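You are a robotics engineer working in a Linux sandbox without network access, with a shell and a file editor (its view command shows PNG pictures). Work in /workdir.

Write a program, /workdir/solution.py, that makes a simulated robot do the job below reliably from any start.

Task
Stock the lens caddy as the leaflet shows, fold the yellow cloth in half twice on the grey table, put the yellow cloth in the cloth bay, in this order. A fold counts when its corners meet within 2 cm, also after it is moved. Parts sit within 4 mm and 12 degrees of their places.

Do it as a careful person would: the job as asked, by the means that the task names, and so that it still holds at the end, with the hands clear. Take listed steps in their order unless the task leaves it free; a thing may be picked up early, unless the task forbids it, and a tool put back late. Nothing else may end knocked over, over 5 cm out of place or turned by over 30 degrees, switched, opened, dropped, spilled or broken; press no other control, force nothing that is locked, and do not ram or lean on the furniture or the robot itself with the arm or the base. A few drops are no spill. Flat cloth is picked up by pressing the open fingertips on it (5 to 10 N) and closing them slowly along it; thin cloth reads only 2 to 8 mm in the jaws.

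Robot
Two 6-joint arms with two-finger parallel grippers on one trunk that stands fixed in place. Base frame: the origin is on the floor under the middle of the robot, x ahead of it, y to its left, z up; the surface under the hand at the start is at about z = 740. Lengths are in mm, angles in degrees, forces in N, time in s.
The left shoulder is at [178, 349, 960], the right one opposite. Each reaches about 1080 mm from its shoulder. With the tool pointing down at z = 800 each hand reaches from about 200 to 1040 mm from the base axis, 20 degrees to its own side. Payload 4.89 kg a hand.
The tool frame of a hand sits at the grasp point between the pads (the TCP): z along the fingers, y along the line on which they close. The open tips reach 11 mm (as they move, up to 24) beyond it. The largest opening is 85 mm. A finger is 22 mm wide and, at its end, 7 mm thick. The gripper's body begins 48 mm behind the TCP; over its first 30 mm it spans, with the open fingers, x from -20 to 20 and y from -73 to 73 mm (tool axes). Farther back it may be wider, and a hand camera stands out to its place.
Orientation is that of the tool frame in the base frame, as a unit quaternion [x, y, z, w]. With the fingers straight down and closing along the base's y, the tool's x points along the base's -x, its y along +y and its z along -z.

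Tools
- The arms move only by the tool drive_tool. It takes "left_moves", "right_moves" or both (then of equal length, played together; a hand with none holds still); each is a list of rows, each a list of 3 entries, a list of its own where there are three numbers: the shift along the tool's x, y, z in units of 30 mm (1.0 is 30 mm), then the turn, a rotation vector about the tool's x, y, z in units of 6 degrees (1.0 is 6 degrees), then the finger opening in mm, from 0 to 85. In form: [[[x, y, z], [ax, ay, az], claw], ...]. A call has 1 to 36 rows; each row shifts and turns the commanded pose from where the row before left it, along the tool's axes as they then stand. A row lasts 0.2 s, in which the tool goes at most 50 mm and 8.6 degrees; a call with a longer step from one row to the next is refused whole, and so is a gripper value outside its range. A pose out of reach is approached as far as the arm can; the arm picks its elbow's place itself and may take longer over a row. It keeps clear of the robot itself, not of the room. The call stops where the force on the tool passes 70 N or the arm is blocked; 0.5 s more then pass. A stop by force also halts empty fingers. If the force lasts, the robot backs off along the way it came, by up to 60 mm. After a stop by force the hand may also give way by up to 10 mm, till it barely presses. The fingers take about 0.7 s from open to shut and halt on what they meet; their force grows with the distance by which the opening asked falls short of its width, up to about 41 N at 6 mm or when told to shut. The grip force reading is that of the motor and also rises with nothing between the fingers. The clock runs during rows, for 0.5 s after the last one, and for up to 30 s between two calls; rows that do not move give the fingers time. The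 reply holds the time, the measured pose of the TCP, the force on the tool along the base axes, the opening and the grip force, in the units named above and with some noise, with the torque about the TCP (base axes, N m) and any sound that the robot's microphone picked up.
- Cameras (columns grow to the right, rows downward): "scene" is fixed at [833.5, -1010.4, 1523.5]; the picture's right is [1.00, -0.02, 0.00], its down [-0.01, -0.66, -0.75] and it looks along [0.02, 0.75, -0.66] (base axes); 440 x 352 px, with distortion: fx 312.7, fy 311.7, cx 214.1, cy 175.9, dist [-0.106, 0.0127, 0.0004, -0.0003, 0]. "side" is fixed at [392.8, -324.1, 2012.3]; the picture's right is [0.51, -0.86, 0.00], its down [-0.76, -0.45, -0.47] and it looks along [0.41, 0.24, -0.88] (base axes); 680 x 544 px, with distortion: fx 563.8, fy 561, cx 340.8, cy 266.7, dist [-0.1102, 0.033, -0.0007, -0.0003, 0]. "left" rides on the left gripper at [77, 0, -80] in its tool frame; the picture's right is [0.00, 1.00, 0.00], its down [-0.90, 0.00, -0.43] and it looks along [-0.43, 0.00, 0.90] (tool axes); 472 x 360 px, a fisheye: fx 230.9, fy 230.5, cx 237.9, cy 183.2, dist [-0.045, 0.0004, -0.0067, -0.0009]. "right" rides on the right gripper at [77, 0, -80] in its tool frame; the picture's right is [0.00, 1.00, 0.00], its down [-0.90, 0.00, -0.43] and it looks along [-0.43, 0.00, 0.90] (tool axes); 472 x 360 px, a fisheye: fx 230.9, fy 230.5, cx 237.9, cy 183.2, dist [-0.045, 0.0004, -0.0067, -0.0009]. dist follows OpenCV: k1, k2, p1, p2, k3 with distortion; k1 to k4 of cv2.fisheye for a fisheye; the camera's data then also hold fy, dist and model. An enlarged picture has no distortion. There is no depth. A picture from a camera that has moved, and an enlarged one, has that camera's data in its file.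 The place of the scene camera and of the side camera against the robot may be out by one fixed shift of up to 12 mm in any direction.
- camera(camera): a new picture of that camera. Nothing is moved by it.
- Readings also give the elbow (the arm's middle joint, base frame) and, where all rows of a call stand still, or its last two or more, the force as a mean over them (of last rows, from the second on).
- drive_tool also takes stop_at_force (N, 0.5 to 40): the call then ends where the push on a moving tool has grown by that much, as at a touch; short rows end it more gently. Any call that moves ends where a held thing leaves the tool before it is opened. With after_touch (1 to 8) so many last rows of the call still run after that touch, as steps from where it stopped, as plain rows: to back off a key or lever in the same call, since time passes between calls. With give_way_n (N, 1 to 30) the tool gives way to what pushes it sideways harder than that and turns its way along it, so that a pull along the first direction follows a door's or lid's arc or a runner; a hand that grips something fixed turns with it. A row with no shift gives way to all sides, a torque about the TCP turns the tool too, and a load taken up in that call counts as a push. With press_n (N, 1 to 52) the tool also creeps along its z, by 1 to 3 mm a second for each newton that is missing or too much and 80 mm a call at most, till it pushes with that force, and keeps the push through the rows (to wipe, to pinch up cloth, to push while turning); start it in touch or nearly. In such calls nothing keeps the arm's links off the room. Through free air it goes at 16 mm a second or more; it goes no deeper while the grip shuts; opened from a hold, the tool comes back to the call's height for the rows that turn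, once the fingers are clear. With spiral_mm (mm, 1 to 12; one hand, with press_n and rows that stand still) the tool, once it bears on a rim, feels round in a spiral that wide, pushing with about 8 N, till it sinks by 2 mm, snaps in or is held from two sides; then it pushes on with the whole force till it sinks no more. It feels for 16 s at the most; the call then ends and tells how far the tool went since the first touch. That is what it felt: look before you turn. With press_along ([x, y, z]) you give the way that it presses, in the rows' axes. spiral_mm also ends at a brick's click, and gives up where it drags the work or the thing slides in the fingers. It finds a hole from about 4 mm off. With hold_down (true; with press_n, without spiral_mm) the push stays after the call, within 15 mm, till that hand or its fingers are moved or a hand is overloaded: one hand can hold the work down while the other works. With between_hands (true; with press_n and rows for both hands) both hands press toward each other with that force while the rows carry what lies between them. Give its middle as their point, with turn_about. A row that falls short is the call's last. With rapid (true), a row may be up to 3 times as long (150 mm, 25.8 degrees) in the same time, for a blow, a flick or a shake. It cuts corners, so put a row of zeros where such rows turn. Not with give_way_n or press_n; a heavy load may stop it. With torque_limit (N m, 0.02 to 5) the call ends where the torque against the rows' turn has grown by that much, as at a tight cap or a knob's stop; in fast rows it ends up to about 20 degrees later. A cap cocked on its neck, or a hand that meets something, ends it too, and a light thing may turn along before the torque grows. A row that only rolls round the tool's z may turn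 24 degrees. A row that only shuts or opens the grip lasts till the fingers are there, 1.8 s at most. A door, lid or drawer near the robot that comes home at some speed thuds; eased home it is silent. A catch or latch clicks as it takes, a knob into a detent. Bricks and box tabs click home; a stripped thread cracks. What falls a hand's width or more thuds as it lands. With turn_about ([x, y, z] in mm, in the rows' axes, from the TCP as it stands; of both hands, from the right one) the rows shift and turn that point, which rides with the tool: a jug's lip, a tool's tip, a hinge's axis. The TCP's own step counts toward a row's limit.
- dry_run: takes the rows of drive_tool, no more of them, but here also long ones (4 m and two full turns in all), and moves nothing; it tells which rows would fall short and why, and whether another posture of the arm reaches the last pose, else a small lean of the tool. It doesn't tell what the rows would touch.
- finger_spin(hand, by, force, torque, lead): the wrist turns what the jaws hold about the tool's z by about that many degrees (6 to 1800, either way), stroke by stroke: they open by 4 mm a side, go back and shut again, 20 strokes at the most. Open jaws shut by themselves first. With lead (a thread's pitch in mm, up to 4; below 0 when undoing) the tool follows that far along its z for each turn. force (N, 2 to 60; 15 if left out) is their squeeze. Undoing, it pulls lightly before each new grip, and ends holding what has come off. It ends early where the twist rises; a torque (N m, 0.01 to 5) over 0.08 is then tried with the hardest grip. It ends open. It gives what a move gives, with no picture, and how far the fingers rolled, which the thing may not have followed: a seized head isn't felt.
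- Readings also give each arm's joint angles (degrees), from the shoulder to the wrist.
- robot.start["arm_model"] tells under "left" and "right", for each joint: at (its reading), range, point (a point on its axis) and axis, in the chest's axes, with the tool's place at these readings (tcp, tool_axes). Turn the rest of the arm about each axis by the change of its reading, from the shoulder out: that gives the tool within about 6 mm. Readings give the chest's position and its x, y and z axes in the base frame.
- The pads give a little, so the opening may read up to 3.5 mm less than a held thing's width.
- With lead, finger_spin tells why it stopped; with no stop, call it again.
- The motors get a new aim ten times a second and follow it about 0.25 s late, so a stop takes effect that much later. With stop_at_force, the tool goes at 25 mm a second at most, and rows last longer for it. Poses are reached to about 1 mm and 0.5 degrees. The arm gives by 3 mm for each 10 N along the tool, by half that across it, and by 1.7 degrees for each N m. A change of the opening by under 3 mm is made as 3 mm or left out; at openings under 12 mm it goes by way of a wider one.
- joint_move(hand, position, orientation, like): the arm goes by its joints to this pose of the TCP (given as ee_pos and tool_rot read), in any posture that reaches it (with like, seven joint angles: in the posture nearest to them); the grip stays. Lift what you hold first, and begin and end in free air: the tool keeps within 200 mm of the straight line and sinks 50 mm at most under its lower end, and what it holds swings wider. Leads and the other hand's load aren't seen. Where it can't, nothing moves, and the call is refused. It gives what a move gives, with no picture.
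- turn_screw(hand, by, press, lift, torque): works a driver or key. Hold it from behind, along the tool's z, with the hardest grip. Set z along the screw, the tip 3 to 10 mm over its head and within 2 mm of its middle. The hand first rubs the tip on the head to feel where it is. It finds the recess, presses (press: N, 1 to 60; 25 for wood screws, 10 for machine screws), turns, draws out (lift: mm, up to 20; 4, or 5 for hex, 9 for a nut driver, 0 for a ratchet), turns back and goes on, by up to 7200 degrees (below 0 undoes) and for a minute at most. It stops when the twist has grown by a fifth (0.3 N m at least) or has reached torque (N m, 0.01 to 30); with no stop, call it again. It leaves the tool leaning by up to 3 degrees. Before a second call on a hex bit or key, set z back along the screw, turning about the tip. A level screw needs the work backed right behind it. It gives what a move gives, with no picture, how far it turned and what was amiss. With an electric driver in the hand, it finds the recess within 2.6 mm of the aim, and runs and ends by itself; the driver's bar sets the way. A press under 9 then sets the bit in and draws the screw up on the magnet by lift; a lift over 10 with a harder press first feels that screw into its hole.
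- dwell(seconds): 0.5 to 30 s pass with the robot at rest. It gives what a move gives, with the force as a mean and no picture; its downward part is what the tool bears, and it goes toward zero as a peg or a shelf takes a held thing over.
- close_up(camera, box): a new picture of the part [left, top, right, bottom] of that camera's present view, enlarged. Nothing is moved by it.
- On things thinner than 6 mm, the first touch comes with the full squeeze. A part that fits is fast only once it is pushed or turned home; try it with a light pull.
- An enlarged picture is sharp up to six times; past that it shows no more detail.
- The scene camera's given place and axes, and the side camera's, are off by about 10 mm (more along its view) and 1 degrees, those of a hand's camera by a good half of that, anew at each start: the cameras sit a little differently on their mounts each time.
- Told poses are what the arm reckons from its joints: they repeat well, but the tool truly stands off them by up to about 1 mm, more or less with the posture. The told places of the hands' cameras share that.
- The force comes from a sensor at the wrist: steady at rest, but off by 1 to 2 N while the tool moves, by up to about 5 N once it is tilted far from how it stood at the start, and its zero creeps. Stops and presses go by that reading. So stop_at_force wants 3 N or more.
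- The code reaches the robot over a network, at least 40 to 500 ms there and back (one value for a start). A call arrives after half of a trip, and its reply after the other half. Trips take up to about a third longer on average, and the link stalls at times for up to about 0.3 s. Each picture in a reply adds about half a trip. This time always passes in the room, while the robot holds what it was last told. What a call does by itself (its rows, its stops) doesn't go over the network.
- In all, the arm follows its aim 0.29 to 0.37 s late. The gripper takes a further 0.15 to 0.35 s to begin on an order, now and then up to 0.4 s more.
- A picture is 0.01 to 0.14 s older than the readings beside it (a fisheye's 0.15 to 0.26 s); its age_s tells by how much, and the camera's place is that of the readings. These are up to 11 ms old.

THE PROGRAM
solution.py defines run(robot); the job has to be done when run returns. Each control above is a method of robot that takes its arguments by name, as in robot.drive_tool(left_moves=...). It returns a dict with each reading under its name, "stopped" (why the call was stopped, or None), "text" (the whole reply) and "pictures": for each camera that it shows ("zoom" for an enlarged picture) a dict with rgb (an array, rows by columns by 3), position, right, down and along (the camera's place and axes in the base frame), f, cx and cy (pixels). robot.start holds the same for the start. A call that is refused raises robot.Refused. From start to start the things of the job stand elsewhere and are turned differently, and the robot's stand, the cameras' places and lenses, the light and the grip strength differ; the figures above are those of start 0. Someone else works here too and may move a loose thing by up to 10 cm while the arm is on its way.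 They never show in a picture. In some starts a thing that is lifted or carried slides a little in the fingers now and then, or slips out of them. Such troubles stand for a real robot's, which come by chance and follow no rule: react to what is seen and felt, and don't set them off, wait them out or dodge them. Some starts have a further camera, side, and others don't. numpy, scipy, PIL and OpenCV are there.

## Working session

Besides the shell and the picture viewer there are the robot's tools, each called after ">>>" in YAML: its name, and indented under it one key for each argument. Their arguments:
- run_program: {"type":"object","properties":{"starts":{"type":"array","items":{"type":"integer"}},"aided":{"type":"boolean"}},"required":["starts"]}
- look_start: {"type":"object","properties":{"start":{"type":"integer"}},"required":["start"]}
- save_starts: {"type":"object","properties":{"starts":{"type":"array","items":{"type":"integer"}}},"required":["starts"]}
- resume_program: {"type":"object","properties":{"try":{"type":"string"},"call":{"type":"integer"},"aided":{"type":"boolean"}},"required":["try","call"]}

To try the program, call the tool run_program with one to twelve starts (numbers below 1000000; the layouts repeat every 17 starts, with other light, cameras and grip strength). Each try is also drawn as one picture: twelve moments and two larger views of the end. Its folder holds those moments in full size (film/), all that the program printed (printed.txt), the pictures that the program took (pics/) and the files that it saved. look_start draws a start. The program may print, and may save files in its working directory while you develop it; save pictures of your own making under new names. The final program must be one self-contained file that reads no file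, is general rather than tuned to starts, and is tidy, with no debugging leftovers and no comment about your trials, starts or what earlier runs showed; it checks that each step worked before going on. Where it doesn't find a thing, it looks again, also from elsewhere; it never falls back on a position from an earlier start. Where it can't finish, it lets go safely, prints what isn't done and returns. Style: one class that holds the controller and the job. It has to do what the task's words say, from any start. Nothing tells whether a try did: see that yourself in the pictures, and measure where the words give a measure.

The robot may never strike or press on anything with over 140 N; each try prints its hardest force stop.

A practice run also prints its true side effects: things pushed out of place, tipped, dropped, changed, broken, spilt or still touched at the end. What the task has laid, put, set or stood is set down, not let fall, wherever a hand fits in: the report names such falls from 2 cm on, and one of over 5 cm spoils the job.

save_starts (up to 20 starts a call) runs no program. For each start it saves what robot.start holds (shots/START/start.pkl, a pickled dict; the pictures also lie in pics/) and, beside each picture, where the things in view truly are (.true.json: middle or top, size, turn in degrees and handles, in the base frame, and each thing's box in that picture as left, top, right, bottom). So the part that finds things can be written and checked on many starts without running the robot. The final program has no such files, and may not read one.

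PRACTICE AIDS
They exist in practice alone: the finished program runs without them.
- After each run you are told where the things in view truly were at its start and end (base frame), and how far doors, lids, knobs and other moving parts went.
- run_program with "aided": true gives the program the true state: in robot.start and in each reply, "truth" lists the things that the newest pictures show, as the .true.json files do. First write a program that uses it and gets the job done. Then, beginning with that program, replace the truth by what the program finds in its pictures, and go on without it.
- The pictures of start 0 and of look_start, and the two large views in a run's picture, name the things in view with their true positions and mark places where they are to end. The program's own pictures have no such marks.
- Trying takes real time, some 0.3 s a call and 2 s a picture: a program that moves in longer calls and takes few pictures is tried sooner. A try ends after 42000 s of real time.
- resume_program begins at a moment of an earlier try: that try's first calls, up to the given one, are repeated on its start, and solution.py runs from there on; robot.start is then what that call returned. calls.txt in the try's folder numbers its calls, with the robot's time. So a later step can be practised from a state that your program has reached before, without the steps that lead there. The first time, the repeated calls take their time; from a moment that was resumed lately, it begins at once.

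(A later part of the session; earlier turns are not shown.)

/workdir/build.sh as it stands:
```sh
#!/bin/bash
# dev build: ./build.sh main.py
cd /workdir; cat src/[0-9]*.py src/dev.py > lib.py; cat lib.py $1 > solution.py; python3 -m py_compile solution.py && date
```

```bash
cd /workdir && ls && wc -l src/* && cat b.sh && cat cx.py && cat e14.py
```

```text
__pycache__
at.sh
b.sh
base.py
build.sh
cal0.py
cal1.py
cal2.py
cx.py
dec.py
dec2.py
devlib.py
e0.py
e1.py
e10.py
e11.py
e12.py
e13.py
e14.py
e2.py
e3.py
e4.py
e5.py
e6.py
e7.py
e8.py
e9.py
ed.py
ex.py
ex_stock.py
lg.sh
lib.py
mock.py
mont.py
mounts005.pkl
pics
runs
seq.py
shots
show.sh
solution.py
src
src_old_1600
start0
t1.py
t10.py
t11.py
t12.py
t13.py
t2.py
t20.py
t21.py
t22.py
t23.py
t24.py
t25.py
t26.py
t27.py
t3.py
t4.py
t5.py
t6.py
t7.py
t8.py
t9.py
v.py
   112 src/00_head.py
    28 src/05_init.py
   160 src/10_motion.py
    44 src/15_room.py
   241 src/20_camera.py
    30 src/25_table.py
    93 src/30_caddy.py
    63 src/40_shapes.py
   197 src/45_spot.py
   305 src/50_stock.py
    55 src/55_arms.py
   138 src/60_cloth_see.py
   222 src/65_cloth_hands.py
   107 src/70_spread.py
    97 src/75_fold.py
   120 src/dev.py
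  2012 total
#!/bin/bash
cd /workdir; cat cx.py ${1:-ex.py} > /tmp/m.py; ./build.sh /tmp/m.py

def run(robot):
    import os, re, pickle, json, glob
    r = Counted(robot)
    m = re.search(r'start(\d+)', os.getcwd()); S = int(m.group(1)) if m else -1
    resumed = 'arm_model' not in robot.start or robot.start.get('time_s', 0) > 1
    if resumed:
        now = robot.start; r.t0 = now.get('time_s', 0)
        if S < 0:
            S = FORCE_START
        r.start = pickle.load(open('/workdir/shots/%d/start.pkl' % (S % 17), 'rb'))
        seen = {}
        for f in glob.glob('/workdir/shots/%d/pics/*.true.json' % (S % 17)):
            for t in json.load(open(f))['things']: seen[t['name']] = t
        r.seen = {**seen, **r.seen}
    s = Job(r); s.S = S; s.resumed = resumed
    if resumed:
        s.now = now if 'left_ee_pos' in now else r.dwell(seconds=0.5)
        s.opening = {h: (0.0 if s.width(h) < 12 else float(min(85, round(s.width(h))))) for h in HANDS}
    s.note('cwd', os.getcwd(), resumed, list(robot.start)[:8])
    try: main(s)
    except Job.Unfinished as e: s.note('UNFINISHED', e)
    except Exception as e:
        import traceback; s.note('CRASH', traceback.format_exc())
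FORCE_START = 2
def see(s, near, tag):
    s.dev_tag = tag
    cloth = s.see_cloth(near) or s.see_cloth(np.array(s.truth('yellow cloth')['centre'], float))
    if cloth is None: raise s.Unfinished('lost')
    s.cl('STATE ' + tag); return cloth
def fling(s, kind):
    w = s.hold()[1] / 2 + 30
    path = [(-360, 232), (-215, 200), (-110, 110), (-55, 40), (0, s.dev_low)]
    if kind == 'F3': path = [(-95, 245), (-228, 245)] + path
    ends = s.plane(s.table[0], s.table[1], 12.0, TABLE_Z).reshape(-1, 3)
    headings = {h: s.off_line(h, 90) / 3 for h in s.wrap(np.arange(0, 360, 15), s.facing)}
    st = s.plan_lay(s.footprint((25, w), (-260, w), (-330, 60)), [(-360, 232), (-215, 200), (0, s.dev_low)], ends, headings)
    if st is None: return False
    end, h, span = st[-1]; way = s.turn(h).apply([1, 0, 0]); base = np.r_[end[:2], TABLE_Z]
    pts = [base + a * way + u * UP for a, u in path]
    for ref in sorted(pts[:-1], key=lambda p: -p[0]) + [None]:
        if ref is None: s.note('NO FLING'); return s.lay(CLOTH, w - 5, lambda heading: s.off_line(heading, 90) / 3)
        P = s.stance(ref, h, span)[1]
        if P is None: continue
        ways = {k: [P[k] + np.r_[p - ref, 0, 0, 0] for p in pts[:-1]] for k in P}
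        if all(s.fits(k, q, 0) and s.apart(s.limbs(k, q), s.clutter) > 0 for k in ways for q in ways[k]): break
    if not s.bring((pts[0], h, span), step=30.0): return False
    s.move({k: ways[k][:1] for k in ways}, step=20.0, rest=6)
    s.move({k: ways[k][1:] for k in ways}, step=149.9, rapid=True, rest=1); s.cl('flung')
    return s.bring((pts[-1], h, span), step=15.0, rest=2)
def lay(s):
    q = s.tq(); idx = [np.linalg.norm(q - s.tips(h), axis=1).argmin() for h in HANDS]
    true = (idx[0] - idx[1]) % 2 == 1 and all(np.linalg.norm(q[i] - s.tips(h)) < 50 for i, h in zip(idx, HANDS))
    handed = s.pinched['left']['side'] > 0; F = ('F1', 'F3')[(s.k // 2) % 2]
    if true and not s.compared: seq = [F, 'N', 'E'] if handed else ['N', F]; s.compared = True
    else: seq = ['E' if handed else F]
    s.note('HOLD', ['abcd'[i] for i in idx], true, handed, seq)
    for n, kind in enumerate(seq):
        if n:
            m, span = s.hold(); back = s.turn(s.facing).apply([-100, 0, 0])
            if not s.bring((np.r_[m[:2], TABLE_Z + 265] + back, s.facing, span), step=35.0): return False
        ok = (s.lay_over_edge(235, s.hold()[1] / 2 + 35) if kind == 'E' else
              s.lay(CLOTH, s.hold()[1] / 2 + 25, lambda heading: s.off_line(heading, 90) / 3) if kind == 'N' else fling(s, kind))
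        s.cl('LAID ' + kind); s.shot('laid' + kind, s.hold()[0] - s.turn(s.facing).apply([120, 0, 0]), 400, ('scene',))
        if not ok: return False
    return True
STARTS = [8, 25, 7, 24, 11, 4, 5, 9, 3, 6, 12, 13]
def main(s):
    s.k = STARTS.index(s.S) if s.S in STARTS else 0; s.compared = False; Job.dev_lay = lay
    Job.dev_low = (12, 5)[s.k % 2]; Job.dev_spread = 3; Job.dev_press = (3, 5)[(s.k // 3) % 2]
    s.dev_setup(); s.park('left'); s.calibrate('right')
    near, released, n, ironed = np.array(s.truth('yellow cloth')['centre'], float), [], 0, 0
    LIMIT = 420
    while s.now['time_s'] < LIMIT:
        cloth = see(s, near, 's%d' % n); f = s.flaw(cloth); s.note('FLAW', n, f)
        if f > 22:
            near, released = s.shake_out(cloth, released); n += 1; continue
        c = s.quadrangle(cloth); d = np.linalg.norm(c[:2] - c[2:], axis=1)
        if d.min() < 345 and ironed < 2:
            s.save(near=near); ironed += 1; s.iron(cloth, c[d.argmin()::2], 353 - d.min() + 18); s.cl('IRONED'); continue
        s.save(near=near); Job.dev_low = 12
        near, ok = s.fold_across(cloth)
        if not ok: s.note('FOLD1 FAILED'); continue
        cloth = see(s, near, 'f1'); s.pairs('fold1'); s.save(near=near)
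        near, ok = s.fold_again(cloth)
        cloth = see(s, near, 'f2'); s.pairs('fold2 %s' % ok); s.save(near=near)
        if ok:
            ok = s.stow(cloth, np.array([1.0, 0])); see(s, s.in_caddy(BAY_MIDDLE), 'bay'); s.pairs('stowed %s' % ok)
        return
    see(s, near, 'end')
```

```bash
cd /workdir && cat src/00_head* src/05_init* src/10_motion* src/15_room*
```

```text
"""Stock the lens caddy, fold the yellow cloth twice and lay it in the cloth bay.

Lengths are in mm and angles in degrees. A hand's pose is the array
[x, y, z, yaw, pitch, roll] in the base frame: at zero angles the fingers point
down, close along y and have the camera behind them; pitch leans the fingers
ahead and roll leans them to the left. A body is a pair (origin, rotation).
"""
from itertools import combinations, islice, product

import cv2
import numpy as np
from scipy import ndimage
from scipy.optimize import least_squares
from scipy.spatial.transform import Rotation

HANDS = ("left", "right")
WORKER = "left"
SIDE = {"left": 1.0, "right": -1.0}
OTHER = {"left": "right", "right": "left"}
HOME = {hand: np.array([430.0, SIDE[hand] * 480, 1080.0, 0, 0, 0]) for hand in HANDS}
UP = np.array([0.0, 0.0, 1.0])
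AROUND = np.vstack([np.eye(3), -np.eye(3)])
FINGERS_DOWN = Rotation.from_quat([0, 1, 0, 0])
TABLE_Z = 740.0
TRAVEL_Z = 930.0
# A carried part's foot passes this high over the table: above the tallest part in its hole.
CARRY = 114.0
# Above this height the window's frame stands out over the table's back edge.
WINDOW_Z, WINDOW_FRAME = 1170.0, 40.0

# The hand's camera: its place and a line of sight that passes the fingers (tool frame).
CAMERA_PLACE = np.array([77.0, 0.0, -80.0])
SIGHT = np.array([-0.17, 0.0, 0.985])
# Yaw, distance, lean and side step of the views that tell how a camera sits on its mount.
CALIBRATION_VIEWS = ((0, 310, 0, 130), (0, 310, 0, -130), (-60, 300, -20, 0), (-125, 220, 0, 0),
                     (0, 215, 0, 0), (0, 330, 25, 0), (70, 300, -15, 0), (125, 220, 0, 0))

# The arm: tool to wrist, the wrist's two offsets, and the span of the two long links.
WRIST_BACK, WRIST_ASIDE, WRIST_AHEAD, ARM_SPAN = 242.0, 134.0, 100.0, 817.0

# Balls (x, y, z in the tool frame, and radius) that fill a nearly shut hand and its camera.
HAND_BALLS = np.array([(0, y, z, radius) for z, aside, radius in ((8, 12, 16), (-20, 22, 22), (-55, 42, 26))
                       for y in (-aside, aside)]
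                      + [(0, 0, -100, 46), (0, 0, -145, 46), (50, 0, -92, 26), (80, 0, -87, 32)], float)
ARM_GAP = 25.0
LEANS = [lean for lean in product(range(-48, 49, 8), repeat=2) if np.hypot(*lean) < 52]
# Both hands work best near this place.
WORKPLACE = np.array([450.0, 0.0, TABLE_Z])

# The caddy, in its own frame: x across it, y towards the cloth bay, z up from the table.
CADDY_HALF = np.array([91.0, 158.0])
CADDY_TOP, CADDY_FLOOR, FOAM_TOP = 27.5, 4.0, 22.0
FOAM_MIDDLE = np.array([0.0, -86.0, FOAM_TOP])
BAY_MIDDLE = np.array([0.0, 69.0, CADDY_FLOOR])
BAY_HALF = np.array([87.0, 85.0])

# The parts in the leaflet's order. hole: x, y and radius in the caddy's frame.
# profile: (height, radius, colour from there on) up the outline of the round part.
# hold: height of the fingertips over the part's foot, and the width that they meet.
PARTS = {
    "spare lens": dict(
        hole=(-55.0, -54.0, 27.0), hold=(26.0, 52.0), mark=("dusky", 32.0),
        profile=[(0, 25, "black"), (2, 26, "black"), (40.5, 26, "black"), (42, 24.5, "brown"),
                 (42, 21, "black"), (38, 21, "any")]),
    "air blower": dict(
        hole=(10.0, -54.0, 21.0), hold=(29.5, 39.0), mark=("orange", 32.0),
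        profile=[(0, 17.5, "orange"), (6, 19.5, "orange"), (41.5, 19.5, "orange"), (55, 15.5, "orange"),
                 (63.5, 6.2, "black"), (98, 2, "black")]),
    "wipes tin": dict(
        hole=(64.0, -54.0, 16.0), hold=(34.0, 31.0), mark=("speck", 40.0),
        profile=[(0, 15, "steel"), (23.5, 15, "white"), (44, 15, "steel"), (44, 15.5, "steel"),
                 (54, 15.5, "steel"), (56, 14.8, "steel")]),
    "lens fluid bottle": dict(
        hole=(-64.0, -124.0, 17.0), hold=(30.0, 32.0), mark=("green", 34.0),
        profile=[(0, 16, "white"), (20.5, 16, "green"), (47, 16, "white"), (51.5, 16, "white"),
                 (58.5, 7.5, "green"), (72, 7.5, "green"), (80, 3.5, "green")]),
    "swab tube": dict(
        hole=(-15.0, -124.0, 13.0), hold=(50.0, 26.0), mark=("red", 72.0),
        profile=[(0, 12, "white"), (63.5, 12, "red"), (63.5, 13, "red"), (75, 13, "red"), (76, 12, "red")]),
    "lens brush": dict(
        hole=(27.0, -124.0, 10.0), hold=(28.0, 18.0), mark=("yellow", 22.0),
        profile=[(0, 9, "yellow"), (44, 9, "yellow"), (45, 7.5, "steel"), (57, 7.5, "brown"),
                 (68, 9.5, "brown"), (76, 7.5, "brown")]),
    "inspection torch": dict(
        hole=(68.0, -124.0, 12.0), hold=(44.0, 17.0), mark=("purple", 37.0),
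        profile=[(0, 11, "purple"), (17.5, 11, "purple"), (26, 8.5, "purple"), (71, 8.5, "purple"),
                 (74, 7, "purple")]),
}
# How far the jaws shut past a part's width to hold it, and open past it to let it go.
SQUEEZE, RELEASE = 5.5, 8.0

# The cloth's side, and the opening with which the fingertips are set on it.
CLOTH, PINCH = 250.0, 32.0
# How high the hands come in over it, and how far it is drawn along the table.
HOVER, DRAG = 80.0, 45.0
# Where a corner is pinched: back from the edge that is taken up, and along it.
CORNER_GRIP = np.array([16.0, 27.0])

# Hue range, least saturation and least brightness (the table's is 1) of each colour.
COLOURS = {
    "red": (-15, 12, 0.4, 0.3), "orange": (13, 33, 0.55, 0.35), "yellow": (36, 68, 0.36, 0.2),
    "green": (120, 165, 0.29, 0.25), "blue": (200, 236, 0.4, 0.15), "violet": (242, 268, 0.22, 0.05),
    "purple": (272, 320, 0.3, 0.15),
}


class Job:
    """The controller of both arms and the job that they do."""

    class Unfinished(Exception):
        """A step could not be done."""

    def __init__(self, robot):
        self.robot = robot
        self.now = robot.start
        chest = np.array(self.now["chest position"], float)
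        self.shoulder = {hand: chest + self.now["arm_model"][hand]["point"][0] for hand in HANDS}
        self.opening = {hand: 85.0 for hand in HANDS}
        self.mount = {hand: np.zeros(6) for hand in HANDS}
        self.skews = {hand: [] for hand in HANDS}
        self.grey = {hand: np.full(3, 150.0) for hand in HANDS}
        self.lens = {}
        for hand in HANDS:
            pose, picture = self.pose(hand), self.now["pictures"][hand]
            back = self.attitude(pose).inv()
            self.lens[hand] = {**picture, **{key: back.apply(picture[key]) for key in ("right", "down", "along")},
                               "position": CAMERA_PLACE}
        self.table = None
        self.caddy = None
        self.parts = {}
        self.stocked = set()
        self.held = None
        self.in_hand = None
        self.heap = np.zeros((0, 3))
        self.clutter = np.zeros((0, 4))
        self.free = None
        self.pinched = {}
        self.facing = 0.0
        self.chance = np.random.default_rng(0)

    # ------------------------------------------------------------------ motion

    @staticmethod
    def attitude(pose):
        """The tool's rotation at a pose."""
        return Rotation.from_euler("ZYX", [pose[3], -pose[4], pose[5]], degrees=True) * FINGERS_DOWN

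    @staticmethod
    def turn(angle):
        return Rotation.from_euler("z", angle, degrees=True)

    @staticmethod
    def heading(way):
        return np.degrees(np.arctan2(way[1], way[0]))

    @staticmethod
    def unit(way):
        return way / np.maximum(np.linalg.norm(way, axis=-1, keepdims=True), 1e-9)

    @staticmethod
    def wrap(angle, around=0.0):
        return (angle - around + 180.0) % 360.0 - 180.0 + around

    def bearing(self, hand, wrist):
        """The heading of the arm's plane when its wrist is at that point."""
        out = wrist[:2] - self.shoulder[hand][:2]
        aside = np.arcsin(min(1.0, WRIST_ASIDE / np.linalg.norm(out)))
        return self.heading(out) + SIDE[hand] * np.degrees(aside)

    def pose(self, hand):
        """The measured pose of a hand."""
        return self.pose_of(hand, self.now[hand + "_ee_pos"], Rotation.from_quat(self.now[hand + "_tool_rot"]))

    def pose_of(self, hand, place, rotation):
        yaw, pitch, roll = (rotation * FINGERS_DOWN.inv()).as_euler("ZYX", degrees=True)
        return np.r_[place, self.wrap(yaw, self.bearing(hand, np.asarray(place, float))), -pitch, roll]

    def spare_reach(self, hand, pose):
        """How much farther the arm could stretch at this pose; below zero it can't take it."""
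        along = self.attitude(pose).apply(UP)
        wrist = pose[:3] - WRIST_BACK * along
        bearing = self.bearing(hand, wrist)
        if abs(pose[3] - bearing) > 155:
            return -100.0
        aside = self.turn(bearing).apply([0.0, 1.0, 0.0])
        link = wrist - WRIST_AHEAD * self.unit(np.cross(along, aside)) - self.shoulder[hand]
        span = np.linalg.norm(link - (link @ aside) * aside)
        return min(ARM_SPAN - 10 - span, span - 220)

    def drive(self, rows, **options):
        """Plays rows for one or both hands; returns why they were stopped, or None."""
        for first in range(0, len(next(iter(rows.values()))), 36):
            moves = {hand + "_moves": rows[hand][first:first + 36] for hand in rows}
            self.now = self.robot.drive_tool(**moves, **options)
            if self.now["stopped"]:
                self.note("stop", self.now["stopped"][:110])
                return self.now["stopped"]
        return None

    def still(self, hand, count):
        return [[[0, 0, 0], [0, 0, 0], float(self.opening[hand])]] * count

    def move(self, ways, step=45.0, rest=0, **options):
        """Takes the hands together through their lists of poses, by step mm a row at most."""
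        at = {hand: self.pose(hand) for hand in ways}
        rows = {hand: [] for hand in ways}
        for goals in zip(*ways.values()):
            legs = [np.asarray(goal, float) - at[hand] for hand, goal in zip(ways, goals)]
            count = max(1, *(int(np.ceil(max(np.linalg.norm(leg[:3]) / step, np.abs(leg[3:]).sum() / 8)))
                             for leg in legs))
            for hand, leg in zip(ways, legs):
                for _ in range(count):
                    back = self.attitude(at[hand]).inv()
                    at[hand] = at[hand] + leg / count
                    swing = (back * self.attitude(at[hand])).as_rotvec(degrees=True)
                    rows[hand].append([(back.apply(leg[:3] / count) / 30).tolist(),
                                       (swing / 6).tolist(), float(self.opening[hand])])
        return self.drive({hand: rows[hand] + self.still(hand, rest) for hand in ways}, **options)

    def go(self, hand, *poses, **options):
        return self.move({hand: poses}, **options)

    def settle(self, hand, pose):
        """Takes up what a move has left between the hand and its goal."""
        for _ in range(3):
            miss = np.abs(self.pose(hand) - pose)
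            if miss[:3].max() < 0.3 and miss[3:].max() < 0.3:
                break
            self.go(hand, pose, step=10.0)

    def way_to(self, hand, pose, height):
        """Poses that lead up, across above everything on the table and round the other arm to the pose; or None."""
        here, other = self.pose(hand), self.limbs(OTHER[hand], self.pose(OTHER[hand]))
        ends = np.array([here, pose], float)
        gap = min(ARM_GAP, max(5, self.apart(self.limbs(hand, pose), other) - 3), self.apart(self.limbs(hand, here), other) - 3)
        ends[:, 2] = np.maximum(ends[:, 2], height)
        cramped = None
        for attempt in range(200):
            back = 20 * (attempt % 10)
            across = list(ends - [back, 0, 0, 0, 0, 0])
            if attempt >= 10:
                share, *detour = self.chance.random(4)
                across.insert(1, across[0] + share * (ends[1] - ends[0]) + np.r_[[-100, SIDE[hand] * 300, 150], 0, 0, 0] * np.r_[detour, 0, 0, 0])
            way = [self.raised(here, min(70, ends[0, 2] - here[2])), *across, pose]
            reached = all(self.fits(hand, between, -8) for between in self.passed(across))
            if (reached or back == 180 and cramped is None) and all(
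                    self.apart(self.limbs(hand, between), other) > gap for between in self.passed([here, *way])):
                if reached:
                    return way[0 if back else 1:]
                cramped = way
        return cramped

    @staticmethod
    def passed(way):
        """Poses all along a way."""
        return np.vstack([np.linspace(first, second, 2 + int(np.abs(second - first) @ [1, 1, 1, 3, 4, 4] / 45))
                          for first, second in zip(way, way[1:])])

    def travel(self, hand, pose, height=TRAVEL_Z, **options):
        """Takes a hand to a pose over everything on the table, parking the other if that is in the way."""
        way = self.way_to(hand, pose, height)
        if way is None:
            aside = self.way_to(OTHER[hand], HOME[OTHER[hand]], TRAVEL_Z)
            self.note("OTHER IN THE WAY", hand, self.pose(hand), pose, self.pose(OTHER[hand]), aside is not None)
            if aside is not None:
                self.go(OTHER[hand], *aside)
                way = self.way_to(hand, pose, height)
        if way is None:
            raise self.Unfinished("the arms are in each other's way")
        stopped = self.go(hand, *way, **options)
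        if stopped:
            self.go(hand, self.raised(self.pose(hand), 60))
        return stopped

    def stands_at(self, hand, pose):
        return np.abs(self.pose(hand) - pose).max() < 5

    def assemble(self, poses):
        """Takes each hand to its pose, or parks it if it has none; tells whether they are there."""
        for hand in 2 * sorted(HANDS[::-1], key=lambda hand: hand in poses):
            if not self.stands_at(hand, poses.get(hand, HOME[hand])):
                self.travel(hand, poses.get(hand, HOME[hand]))
        return all(self.stands_at(hand, pose) for hand, pose in poses.items())

    @staticmethod
    def raised(pose, by):
        return pose + np.array([0, 0, by, 0, 0, 0.0])

    def jaws(self, openings, rows=2):
        self.opening.update(openings)
        self.drive({hand: self.still(hand, rows) for hand in openings})

    def width(self, hand):
        return self.now[hand + "_gripper_width"]

    def park(self, hand):
        """Draws a hand back to its own side, out of the other's way and view."""
        if not self.stands_at(hand, HOME[hand]):
            self.travel(hand, HOME[hand])

    # ------------------------------------------------------ room round the hand

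    @staticmethod
    def tip_length(opening):
        """How far the fingertips reach beyond the tool point at this opening."""
        return np.interp(opening, [0, 20, 35, 50, 65, 85], [24.3, 23.8, 22.7, 20.7, 17.5, 11.0])

    def hand_boxes(self, opening):
        """Fingers (eight boxes), palm, body and camera as low and high corners in the tool frame."""
        tip, pad = self.tip_length(opening), opening / 2
        finger = [((-11, pad, tip - 18), (11, pad + 8, tip)),
                  ((-13, pad, tip - 36), (13, pad + 15, tip - 18)),
                  ((-18, pad, tip - 50), (18, pad + 24, tip - 36)),
                  ((-20, max(pad - 10, 0), -78), (20, max(pad + 31, 62), tip - 50))]
        mirrored = [((a[0], -b[1], a[2]), (b[0], -a[1], b[2])) for a, b in finger]
        body = [((-20, -40, -78), (20, 40, -48)), ((-42, -50, -200), (42, 50, -78)),
                ((42, -25, -112), (102, 25, -62))]
        return np.array(finger + mirrored + body, float)

    def corners(self, pose, opening):
        """The corners of the hand's boxes in the base frame."""
        boxes = self.hand_boxes(opening)
        picks = np.indices((2, 2, 2)).reshape(3, -1).T
        return pose[:3] + self.attitude(pose).apply(boxes[:, picks, [0, 1, 2]].reshape(-1, 3))

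    def fits(self, hand, pose, margin=0.0, opening=None):
        """Whether the arm can take the pose and stay this far off the wall behind the table."""
        if self.spare_reach(hand, pose) < min(margin, 0):
            return False
        if self.table is None:
            return True
        wrist = pose[:3] - WRIST_BACK * self.attitude(pose).apply(UP)
        points = np.vstack([self.corners(pose, opening or self.opening[hand]), wrist + [70, 0, 60]])
        frame = np.where(points[:, 2] > WINDOW_Z, WINDOW_FRAME, 0.0)
        return (points[:, 0] + frame).max() < self.table[1][0] - margin

    def gap(self, pose, opening, points):
        """The least distance from the hand to any of these points."""
        local = self.attitude(pose).inv().apply(points - pose[:3])
        local = local[np.linalg.norm(local, axis=1) < 230][:, None]
        boxes = self.hand_boxes(opening)
        outside = np.maximum(np.maximum(boxes[:, 0] - local, local - boxes[:, 1]), 0)
        return np.linalg.norm(outside, axis=-1).min(initial=100.0)
```

```bash
cd /workdir && cat src/20_camera* src/25_table* src/30_caddy* src/40_shapes*
```

```text
    # ----------------------------------------------------------------- cameras

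    @staticmethod
    def project(picture, points):
        """The pixels at which a picture shows these points."""
        seen = (np.asarray(points, float) - picture["eye"]) @ picture["axes"]
        if picture.get("model") == "fisheye":
            aside = np.maximum(np.hypot(seen[..., 0], seen[..., 1]), 1e-9)
            angle = np.minimum(np.arctan2(aside, seen[..., 2]), 1.4)
            scale = angle * np.polyval(np.r_[picture["dist"][::-1], 1.0], angle ** 2) / aside
        else:
            scale = 1 / np.maximum(seen[..., 2], 1e-3)
        focal = np.array([picture["f"], picture.get("fy", picture["f"])])
        return seen[..., :2] * scale[..., None] * focal + [picture["cx"], picture["cy"]]

    @staticmethod
    def sample(image, pixels, outside=0.0):
        """The image's values at these pixels."""
        flat = np.clip(pixels.reshape(-1, 2), -9, 9999).astype(np.float32)
        grid = np.resize(flat, (len(flat) // 1000 + 1, 1000, 2))
        values = cv2.remap(np.asarray(image, np.float32), grid, None, cv2.INTER_LINEAR,
                           borderValue=(outside,) * 4)
        return values.reshape(-1, *image.shape[2:])[:len(flat)].reshape(*pixels.shape[:-1], *image.shape[2:])

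    @staticmethod
    def mounted(picture, mount):
        """The picture with its camera put right by the mount's shift and turn."""
        u, _, v = np.linalg.svd(np.array([picture["right"], picture["down"], picture["along"]]).T)
        axes = u @ v
        return dict(picture, eye=picture["position"] + axes @ mount[:3],
                    axes=axes @ Rotation.from_rotvec(mount[3:], degrees=True).as_matrix())

    def camera_at(self, hand, pose):
        """The hand's camera, without a picture, as it stands at a pose."""
        rotation = self.attitude(pose)
        told = {key: rotation.apply(self.lens[hand][key]) for key in ("position", "right", "down", "along")}
        told["position"] += pose[:3]
        return self.mounted({**self.lens[hand], **told}, self.mount[hand])

    def look(self, hand, points=None):
        """A new picture from a hand's camera, enlarged to the points if any are given."""
        pose = self.pose(hand)
        box = None
        if points is not None:
            pixels = self.project(self.camera_at(hand, pose), points).reshape(-1, 2)
            low = np.maximum(pixels.min(0) - 3, 0)
            high = np.minimum(pixels.max(0) + 3, self.lens[hand]["rgb"].shape[1::-1])
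            if 20 < (high - low).min() and (high - low).max() < 300:
                box = [int(edge) for edge in np.r_[low, high]]
        if box:
            picture = self.robot.close_up(camera=hand, box=box)["pictures"]["zoom"]
        else:
            picture = self.robot.camera(camera=hand)["pictures"][hand]
        return self.develop(hand, picture, pose, self.width(hand))

    def develop(self, hand, picture, pose, opening):
        """Adds to a picture its true camera, what the fingers hide, and colours set by the table's grey."""
        self.skews[hand].append(picture["position"] - pose[:3] - self.attitude(pose).apply(CAMERA_PLACE))
        position = picture["position"] - np.median(self.skews[hand], 0)
        picture = self.mounted(dict(picture, hand=hand, position=position, opening=opening), self.mount[hand])
        rgb = picture["rgb"].astype(np.float32)
        hidden = np.zeros(rgb.shape[:2], np.uint8)
        if picture.get("model") == "fisheye":
            rows, columns = np.indices(hidden.shape)
            hidden[np.hypot(columns - picture["cx"], rows - picture["cy"]) > 0.99 * picture["f"]] = 1
        margin = 1.5 if self.mount[hand].any() else 6.0
        boxes = self.hand_boxes(opening)[:9]
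        boxes[3, 0, 1], boxes[7, 1, 1] = max(boxes[3, 0, 1], 10), min(boxes[7, 1, 1], -10)
        boxes[8, 1, 2] = -55
        for low, high in boxes:
            corners = np.stack(np.meshgrid(*np.linspace(low - margin, high + margin, 4).T), -1).reshape(-1, 3)
            pixels = self.project(picture, pose[:3] + self.attitude(pose).apply(corners))
            cv2.fillConvexPoly(hidden, cv2.convexHull(np.clip(pixels, -3000, 3000).astype(np.int32)), 1)
        picture["open"] = 1.0 - hidden
        shown = rgb[hidden == 0]
        grey = shown[(np.ptp(shown, axis=1) < 0.2 * shown.max(1)) & (shown @ [1, -1.84, 1] > 0) & (shown.max(1) < 250)]
        if len(grey) > 500:
            grey = grey[grey.sum(1) > 0.6 * np.percentile(grey.sum(1), 90)]
            self.grey[hand] = np.maximum(np.median(grey, 0), 30)
        picture["tone"] = cv2.GaussianBlur(rgb, (0, 0), 0.7) / self.grey[hand].astype(np.float32)
        picture["hsv"] = cv2.cvtColor(picture["tone"], cv2.COLOR_RGB2HSV)
        return picture

    def coloured(self, picture, colour):
        """Which pixels show this colour; a speck is a small patch of greys that stands out."""
        hue, saturation, value = np.moveaxis(picture["hsv"], -1, 0)
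        if colour in COLOURS:
            first, last, pale, dark = COLOURS[colour]
            return ((hue - first) % 360 < last - first) & (saturation > pale) & (value > dark)
        if colour == "black":
            return value < 0.47
        if colour == "dusky":
            return (value < 0.34) | self.coloured(picture, "violet")
        if colour == "brown":
            return (value < 0.85) & (saturation < 0.55)
        if colour in ("white", "steel"):
            return (saturation < 0.25) & (value > (0.55 if colour == "white" else 0.25))
        if colour == "speck":
            spread = ndimage.maximum_filter(value, 11) - ndimage.minimum_filter(value, 11)
            return (spread > 0.16) & (ndimage.maximum_filter(saturation, 7) < 0.25)
        return value > -1

    @staticmethod
    def plane(low, high, pitch, z):
        """A level grid of points, indexed by x and then by y."""
        x, y = np.meshgrid(np.arange(low[0], high[0], pitch), np.arange(low[1], high[1], pitch), indexing="ij")
        return np.stack([x, y, np.full(x.shape, float(z))], -1)

    def share(self, pictures, images, grid):
        """The mean of an image per picture over the pictures that show each grid point, and their count."""
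        total, count = np.zeros(grid.shape[:-1]), np.zeros(grid.shape[:-1])
        for picture, image in zip(pictures, images):
            pixels = self.project(picture, grid)
            shown = self.sample(picture["open"], pixels) > 0.99
            total += shown * self.sample(image, pixels)
            count += shown
        return total / np.maximum(count, 1), count

    def viewpoint(self, hand, point, distance, yaw, lean=0.0):
        """The pose at which the camera sees the point from that far, clear of the fingers, or None.

        With no lean the fingers point straight down. The hand leans out as far as reach and wall demand.
        """
        point = np.asarray(point, float)
        yaw = self.wrap(yaw, self.bearing(hand, point))
        out = self.turn(-yaw).apply(self.unit((point - self.shoulder[hand]) * [1, 1, 0]))
        for more in range(0, 55, 5):
            pose = np.array([0, 0, 0, yaw, lean + more * out[0], more * out[1]], float)
            pose[:3] = point - self.attitude(pose).apply(distance * SIGHT + CAMERA_PLACE)
            if self.fits(hand, pose, 10) and self.corners(pose, 85.0)[:, 2].min() > TABLE_Z + 115:
                return pose
        return None

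    # ---------------------------------------------------- fitting known shapes

    def drawn(self, picture, body, points, tangents):
        """Pixels and pixel normals of a body's edge points, and the pixels per mm at each."""
        places = body[0] + body[1].apply(points)
        pixels = self.project(picture, places)
        along = self.unit(self.project(picture, places + 0.5 * body[1].apply(tangents)) - pixels)
        normals = np.stack([along[:, 1], -along[:, 0]], -1)
        across = self.unit(np.cross(body[1].apply(tangents), places - picture["eye"]))
        scale = np.abs(np.sum((self.project(picture, places + across) - pixels) * normals, -1))
        return pixels, normals, np.maximum(scale, 0.1)

    def edge_strength(self, picture, pixels, normals, blur):
        """How clearly, from 0 to 1, the picture has an edge across each normal."""
        key = ("tensor", round(blur, 1))
        if key not in picture:
            smooth = cv2.GaussianBlur(np.log(picture["tone"] + 0.12), (0, 0), max(0.6, 0.6 * blur))
            dy, dx = np.gradient(smooth, axis=(0, 1))
            tensor = np.stack([(dx * dx).sum(-1), (dx * dy).sum(-1), (dy * dy).sum(-1)], -1)
            picture[key] = cv2.GaussianBlur(tensor, (0, 0), max(0.5, 0.5 * blur)) * (1.5 + blur) ** 2
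        xx, xy, yy = np.moveaxis(self.sample(picture[key], pixels), -1, 0)
        across = xx * normals[..., 0] ** 2 + 2 * xy * normals[..., 0] * normals[..., 1] + yy * normals[..., 1] ** 2
        step = np.sqrt(np.maximum(across, 0)) - np.sqrt(np.maximum(xx + yy - across, 0))
        return np.maximum(step, 0) / (np.abs(step) + 0.12)

    def sweep(self, picture, shape, body, shifts, pitch):
        """How well the shape fits the picture at each of these shifts from the body's place."""
        points, tangents, patches = shape(picture, body)
        _, normals, scale = self.drawn(picture, body, points, tangents)
        pixels = self.project(picture, body[0] + shifts[:, None] + body[1].apply(points))
        shown = self.sample(picture["open"], pixels) > 0.99
        strength = self.edge_strength(picture, pixels, normals, 0.5 * pitch * np.median(scale))
        score = np.where(shown, strength, 0.15).mean(1)
        right = []
        for colour, places in patches.items():
            pixels = self.project(picture, body[0] + shifts[:, None] + body[1].apply(places))
            shown = self.sample(picture["open"], pixels) > 0.99
            right.append(np.where(shown, self.sample(self.coloured(picture, colour), pixels), 0.5).mean(1))
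        return score * np.mean(right, 0) ** 2 if right else score

    def search(self, picture, shape, body, span, pitch):
        """The best fit of the shape within span of the body's place, and its score."""
        shifts = self.plane((-span, -span), (span + 0.1, span + 0.1), pitch, 0).reshape(-1, 3)
        scores = self.sweep(picture, shape, body, shifts, pitch)
        return (body[0] + shifts[scores.argmax()], body[1]), scores.max()

    def match(self, picture, shape, body, reach):
        """Pairs the shape's edge points with the nearest clear edges within reach mm of them."""
        points, tangents, _ = shape(picture, body)
        pixels, normals, scale = self.drawn(picture, body, points, tangents)
        offsets = np.linspace(-1, 1, 41) * (reach * scale[:, None] + 1.5)
        line = pixels[:, None] + offsets[..., None] * normals[:, None]
        aside = normals[:, None, ::-1] * [1, -1]
        strip = sum(self.sample(picture["tone"], line + k * aside) for k in (-1.5, 0, 1.5)) / 3
        slope = np.linalg.norm(ndimage.gaussian_filter1d(strip, 1.5, axis=1, order=1), axis=-1)
        slope /= (strip.mean((1, 2))[:, None] + 0.12) * np.diff(offsets)[:, :1]
        peak = (slope > np.roll(slope, 1, 1)) & (slope >= np.roll(slope, -1, 1))
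        peak[:, [0, -1]] = False
        best = (slope * peak * np.exp(-np.linspace(-1.3, 1.3, 41) ** 2)).argmax(1)
        index = np.arange(len(points))
        shown = self.sample(picture["open"], line).min(1) > 0.99
        found = shown & peak[index, best] & (slope[index, best] > 0.03)
        return dict(picture=picture, points=points[found], pixels=line[index, best][found],
                    normals=normals[found] / scale[found, None], shown=shown.sum())

    def solve(self, matches, body, slack, axes=Rotation.identity()):
        """Moves the body, by about slack along and about the axes, onto its matched edges.

        With twelve slacks the camera's mount is fitted too. Returns the body and how
        much of its visible outline lies on edges.
        """
        slack = np.asarray(slack, float)
        free = slack > 0
        hand = matches[0]["picture"]["hand"]

        def unpack(values):
            change = np.zeros(len(slack))
            change[free] = values * slack[free]
            swing = Rotation.from_rotvec(axes.apply(change[3:6]), degrees=True)
            return (body[0] + axes.apply(change[:3]), swing * body[1]), change[6:]

        def misses(values):
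            moved, mount = unpack(values)
            out = []
            for pair in matches:
                picture = self.mounted(pair["picture"], mount) if len(mount) else pair["picture"]
                pixels = self.project(picture, moved[0] + moved[1].apply(pair["points"]).reshape(-1, 3))
                out.append(np.sum((pixels - pair["pixels"]) * pair["normals"], -1))
            return np.concatenate(out + [0.3 * values])

        if sum(len(pair["points"]) for pair in matches) < 12:
            return body, 0.0
        rough = least_squares(misses, np.zeros(free.sum()), loss="soft_l1", f_scale=0.3)
        fine = least_squares(misses, rough.x, loss="cauchy", f_scale=0.3)
        moved, mount = unpack(fine.x)
        if len(mount):
            self.mount[hand] = mount
        pixel = np.concatenate([np.linalg.norm(pair["normals"], axis=-1) for pair in matches])
        close = np.sum(np.abs(fine.fun[:-free.sum()]) < np.maximum(0.7, pixel))
        return moved, close / sum(pair["shown"] for pair in matches)

    def align(self, picture, shape, body, slack, reaches=(2.5, 1.2), axes=Rotation.identity()):
        """Fits the shape to the picture's edges from close by."""
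        quality = 0.0
        for reach in reaches:
            body, quality = self.solve([self.match(picture, shape, body, reach)], body, slack, axes)
        return body, quality

    # --------------------------------------------------------------- the table

    def survey(self, hand, views):
        """Pictures of the table from high above, for views given as x, y and lean."""
        pictures = []
        for x, y, lean in views:
            pose = self.viewpoint(hand, [x, y, TABLE_Z], 420, 0, lean)
            if pose is not None:
                self.travel(hand, pose, rest=2)
                pictures.append(self.look(hand))
                if self.held:
                    self.carried()
                    pictures[-1] = self.without(pictures[-1], [self.held])
        return pictures

    def spot_table(self, pictures):
        """The low and high corner of the table's top, or None."""
        grid = self.plane((250, -1000), (1300, 800), 4.0, TABLE_Z)
        grey = [(picture["hsv"][..., 1] < 0.13) & (picture["hsv"][..., 2] > 0.55)
                & (picture["tone"] @ [1, -1.88, 1] > 0) for picture in pictures]
        top = self.share(pictures, grey, grid)[0]
        bounds = np.zeros((2, 2))
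        for axis, least in ((1, 800), (0, 380)):
            steps = ndimage.gaussian_filter1d(top.sum(1 - axis), 1.0, order=1)
            line = grid[..., axis].mean(1 - axis)
            pairs = (steps[:, None] - steps) * (line - line[:, None] > least)
            bounds[:, axis] = line[list(np.unravel_index(pairs.argmax(), pairs.shape))]
            top *= np.abs(grid[..., 1] - (bounds[1, 1] - 300)) < 300
        return bounds if pairs.max() > 20 else None

    # --------------------------------------------------------------- the caddy

    def in_caddy(self, point):
        return self.caddy[0] + self.caddy[1].apply(point)

    def hole(self, name):
        """Where a part's foot stands when it is in its hole."""
        return self.in_caddy([*PARTS[name]["hole"][:2], CADDY_FLOOR])

    def caddy_shape(self, picture, body):
        """The rims of the empty holes and the walls' upper edges."""
        points, tangents = [], []
        for name, part in PARTS.items():
            if name not in self.stocked:
                x, y, radius = part["hole"]
                angle = np.linspace(0, 2 * np.pi, 40, endpoint=False)
                ring = np.stack([np.cos(angle), np.sin(angle), 0 * angle], -1)
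                points.append([x, y, FOAM_TOP] + radius * ring)
                tangents.append(np.cross(UP, ring))
        eye = body[1].inv().apply(picture["eye"] - body[0])
        for axis in (0, 1):
            for sign in (-1, 1):
                wall = np.zeros((int(CADDY_HALF[1 - axis] / 8), 3))
                wall[:, axis] = sign * CADDY_HALF[axis]
                wall[:, 1 - axis] = np.linspace(-0.95, 0.95, len(wall)) * CADDY_HALF[1 - axis]
                wall[:, 2] = CADDY_TOP if sign * eye[axis] < CADDY_HALF[axis] else 0.5
                points.append(wall)
                tangents.append(np.tile(np.eye(3)[1 - axis], (len(wall), 1)))
        return np.concatenate(points), np.concatenate(tangents), {}

    def spot_caddy(self, pictures):
        """The caddy's rough place from its blue bay and dark foam, or None."""
        grid = self.plane(self.table[0] - 30, self.table[1] + 30, 5.0, TABLE_Z + 20)
        blue = [self.coloured(picture, "blue") for picture in pictures]
        dark = [tint | (picture["hsv"][..., 2] < 0.62) for tint, picture in zip(blue, pictures)]
        blue, dark = (self.share(pictures, masks, grid)[0].astype(np.float32) for masks in (blue, dark))
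        around = self.plane((-200, -200), (201, 201), 5.0, 0)
        best, most = None, 0.75
        for angle in range(0, 360, 3):
            local = self.turn(-angle).apply(around.reshape(-1, 3))[:, :2].reshape(*around.shape[:2], 2)
            outside = (np.abs(local) - CADDY_HALF).max(-1)
            bay, foam = (outside < 0) & (local[..., 1] > -15), (outside < 0) & (local[..., 1] < -15)
            rim = (outside > 4) & (outside < 20)
            score = (cv2.filter2D(blue, -1, bay / bay.sum() - 0.5 * foam / foam.sum() - 0.5 * rim / rim.sum())
                     + cv2.filter2D(dark, -1, 0.7 * (foam / foam.sum() - rim / rim.sum())))
            if score.max() > most:
                most = score.max()
                best = grid.reshape(-1, 3)[score.argmax()] * [1, 1, 0] + TABLE_Z * UP, self.turn(angle)
        self.note("spot caddy", most)
        return best

    def fit_caddy(self, picture, span):
        """The caddy as a picture shows it, within span of where it was, and the fit's quality."""
        turns = [self.turn(angle) * self.caddy[1] for angle in ((-2.5, 0, 2.5) if span > 6 else (0,))]
        body, _ = max((self.search(picture, self.caddy_shape, (self.caddy[0], rotation), span, 2.0)
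                       for rotation in turns), key=lambda found: found[1])
        slack = [3, 3, 0, 0, 0, 2 if span > 6 else 0.2] if self.mount[picture["hand"]].any() else [3, 3, 5, 0.5, 0.5, 2]
        return self.align(picture, self.caddy_shape, body, slack, (3.0, 1.5, 1.0))

    def foam_corners(self):
        return self.in_caddy([[x, y, FOAM_TOP] for x in (-102, 102) for y in (-168, -8)])

    def calibrate(self, hand):
        """Finds how the hand's camera sits on its mount, from views of the caddy's holes."""
        self.opening[hand] = 85.0
        matches = []
        for yaw, distance, lean, aside in CALIBRATION_VIEWS:
            middle = self.in_caddy(FOAM_MIDDLE)
            yaw += self.bearing(hand, middle)
            poses = (self.viewpoint(hand, middle + self.turn(yaw).apply([0, aside, 0]), distance + more, yaw, lean)
                     for more in range(0, 200, 25))
            pose = next((pose for pose in poses if pose is not None), None)
            if pose is None:
                continue
            self.travel(hand, pose, TABLE_Z + 160, rest=2)
            picture = self.look(hand, self.foam_corners())
            body, quality = self.fit_caddy(picture, 26)
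            if quality > 0.55:
                matches.append(self.match(picture, self.caddy_shape, body, 1.0))
        if len(matches) < 4:
            return False
        slack = [20, 20, 0, 0, 0, 5, 1, 1, 1, 0.12, 0.12, 0.12]
        body, quality = self.solve(matches, self.caddy, slack)
        matches = [self.match(self.mounted(pair["picture"], self.mount[hand]), self.caddy_shape, body, 1.0)
                   for pair in matches]
        body, quality = self.solve(matches, body, slack)
        self.note("calibration", hand, self.mount[hand], quality, body[0], body[1].as_euler("ZYX", degrees=True)[0])
        if quality < 0.65:
            self.mount[hand] = np.zeros(6)
            return False
        self.caddy = body
        return True

    # ---------------------------------------------------------- seeing the parts

    @staticmethod
    def height(name):
        return max(point[0] for point in PARTS[name]["profile"])

    @staticmethod
    def tilt(body):
        return np.degrees(np.arccos(np.clip(body[1].apply(UP)[2], -1, 1)))

    def part_shape(self, name):
        """The function that gives a part's visible edges and colour patches in a picture."""
        profile = PARTS[name]["profile"]
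        heights = np.array([0.0] + [point[0] for point in profile] + [profile[-1][0]])
        radii = np.array([0.0] + [point[1] for point in profile] + [0.0])
        colours = [profile[0][2]] + [point[2] for point in profile]
        slopes = self.unit(np.stack([np.diff(radii), np.diff(heights)], -1))
        angle = np.linspace(0, 2 * np.pi, 36, endpoint=False)
        ring = np.stack([np.cos(angle), np.sin(angle), 0 * angle], -1)
        section = np.stack([np.where(radii > 0, radii, -2), heights + 1], -1)
        solid = cv2.fillPoly(np.zeros((1000, 300), np.uint8), [(10 * section).astype(np.int32)], 1)
        solid = cv2.erode(solid, np.ones((7, 7), np.uint8))

        def shape(picture, body):
            eye = body[1].inv().apply(picture["eye"] - body[0])

            def visible(points):
                rays = points[:, None] + np.arange(2, 80, 2.0)[:, None] * self.unit(eye - points)[:, None]
                cuts = np.stack([np.hypot(rays[..., 0], rays[..., 1]), rays[..., 2] + 1], -1)
                columns, rows = np.moveaxis(np.clip(10 * cuts, 0, [299, 999]).astype(int), -1, 0)
                return ~solid[rows, columns].any(1) & (points[:, 2] > foam)

            square = np.array([np.sum((dz * ring - dr * UP) * self.unit(eye - radii[k] * ring - heights[k] * UP), -1)
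                               for k, (dr, dz) in enumerate(slopes)])
            facing = square > 0
            sunk = self.caddy is not None and max(self.ground(body[0]), body[0][2]) < TABLE_Z + 2 * CADDY_FLOOR
            foam = FOAM_TOP - CADDY_FLOOR + 1 if sunk and self.ground(body[0]) > TABLE_Z and self.tilt(body) < 15 else -1
            points, tangents, patches = [], [], {}
            for k, (dr, dz) in enumerate(slopes):
                if k:
                    marked = colours[k] != colours[k - 1]
                    rim = (facing[k] != facing[k - 1]) | (facing[k] & marked)
                    rim &= np.arange(len(ring)) % (1 if radii[k] > 10 else 2) == 0
                    points.append(radii[k] * ring[rim] + heights[k] * UP)
                    tangents.append(np.cross(UP, ring[rim]))
                length = np.hypot(radii[k + 1] - radii[k], heights[k + 1] - heights[k])
                steps = (np.arange(int(length / 3)) + 0.5)[:, None] * length / max(int(length / 3), 1)
                graze = (radii[k] + dr / max(dz, 1e-6) * (eye[2] - heights[k])) / np.hypot(*eye[:2])
                for sign in (-1, 1) if abs(graze) < 1 else ():
                    out = self.turn(sign * np.degrees(np.arccos(graze))).apply(self.unit(eye * [1, 1, 0]))
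                    points.append((radii[k] + steps * dr) * out + (heights[k] + steps * dz) * UP)
                    tangents.append(np.tile(dr * out + dz * UP, (len(steps), 1)))
                front = ring[square[k] > max(0.25, 0.7 * square[k].max())][1::3]
                for step in steps[1:-1:2, 0] if radii[k] > 7 else ():
                    patch = (radii[k] + step * dr) * front + (heights[k] + step * dz) * UP
                    patches.setdefault(colours[k], []).extend(patch[visible(patch)])
            points, tangents = np.concatenate(points), np.concatenate(tangents)
            shown = visible(points)
            patches = {colour: np.array(patch) for colour, patch in patches.items() if len(patch) > 3}
            return points[shown], tangents[shown], patches

        return shape
```

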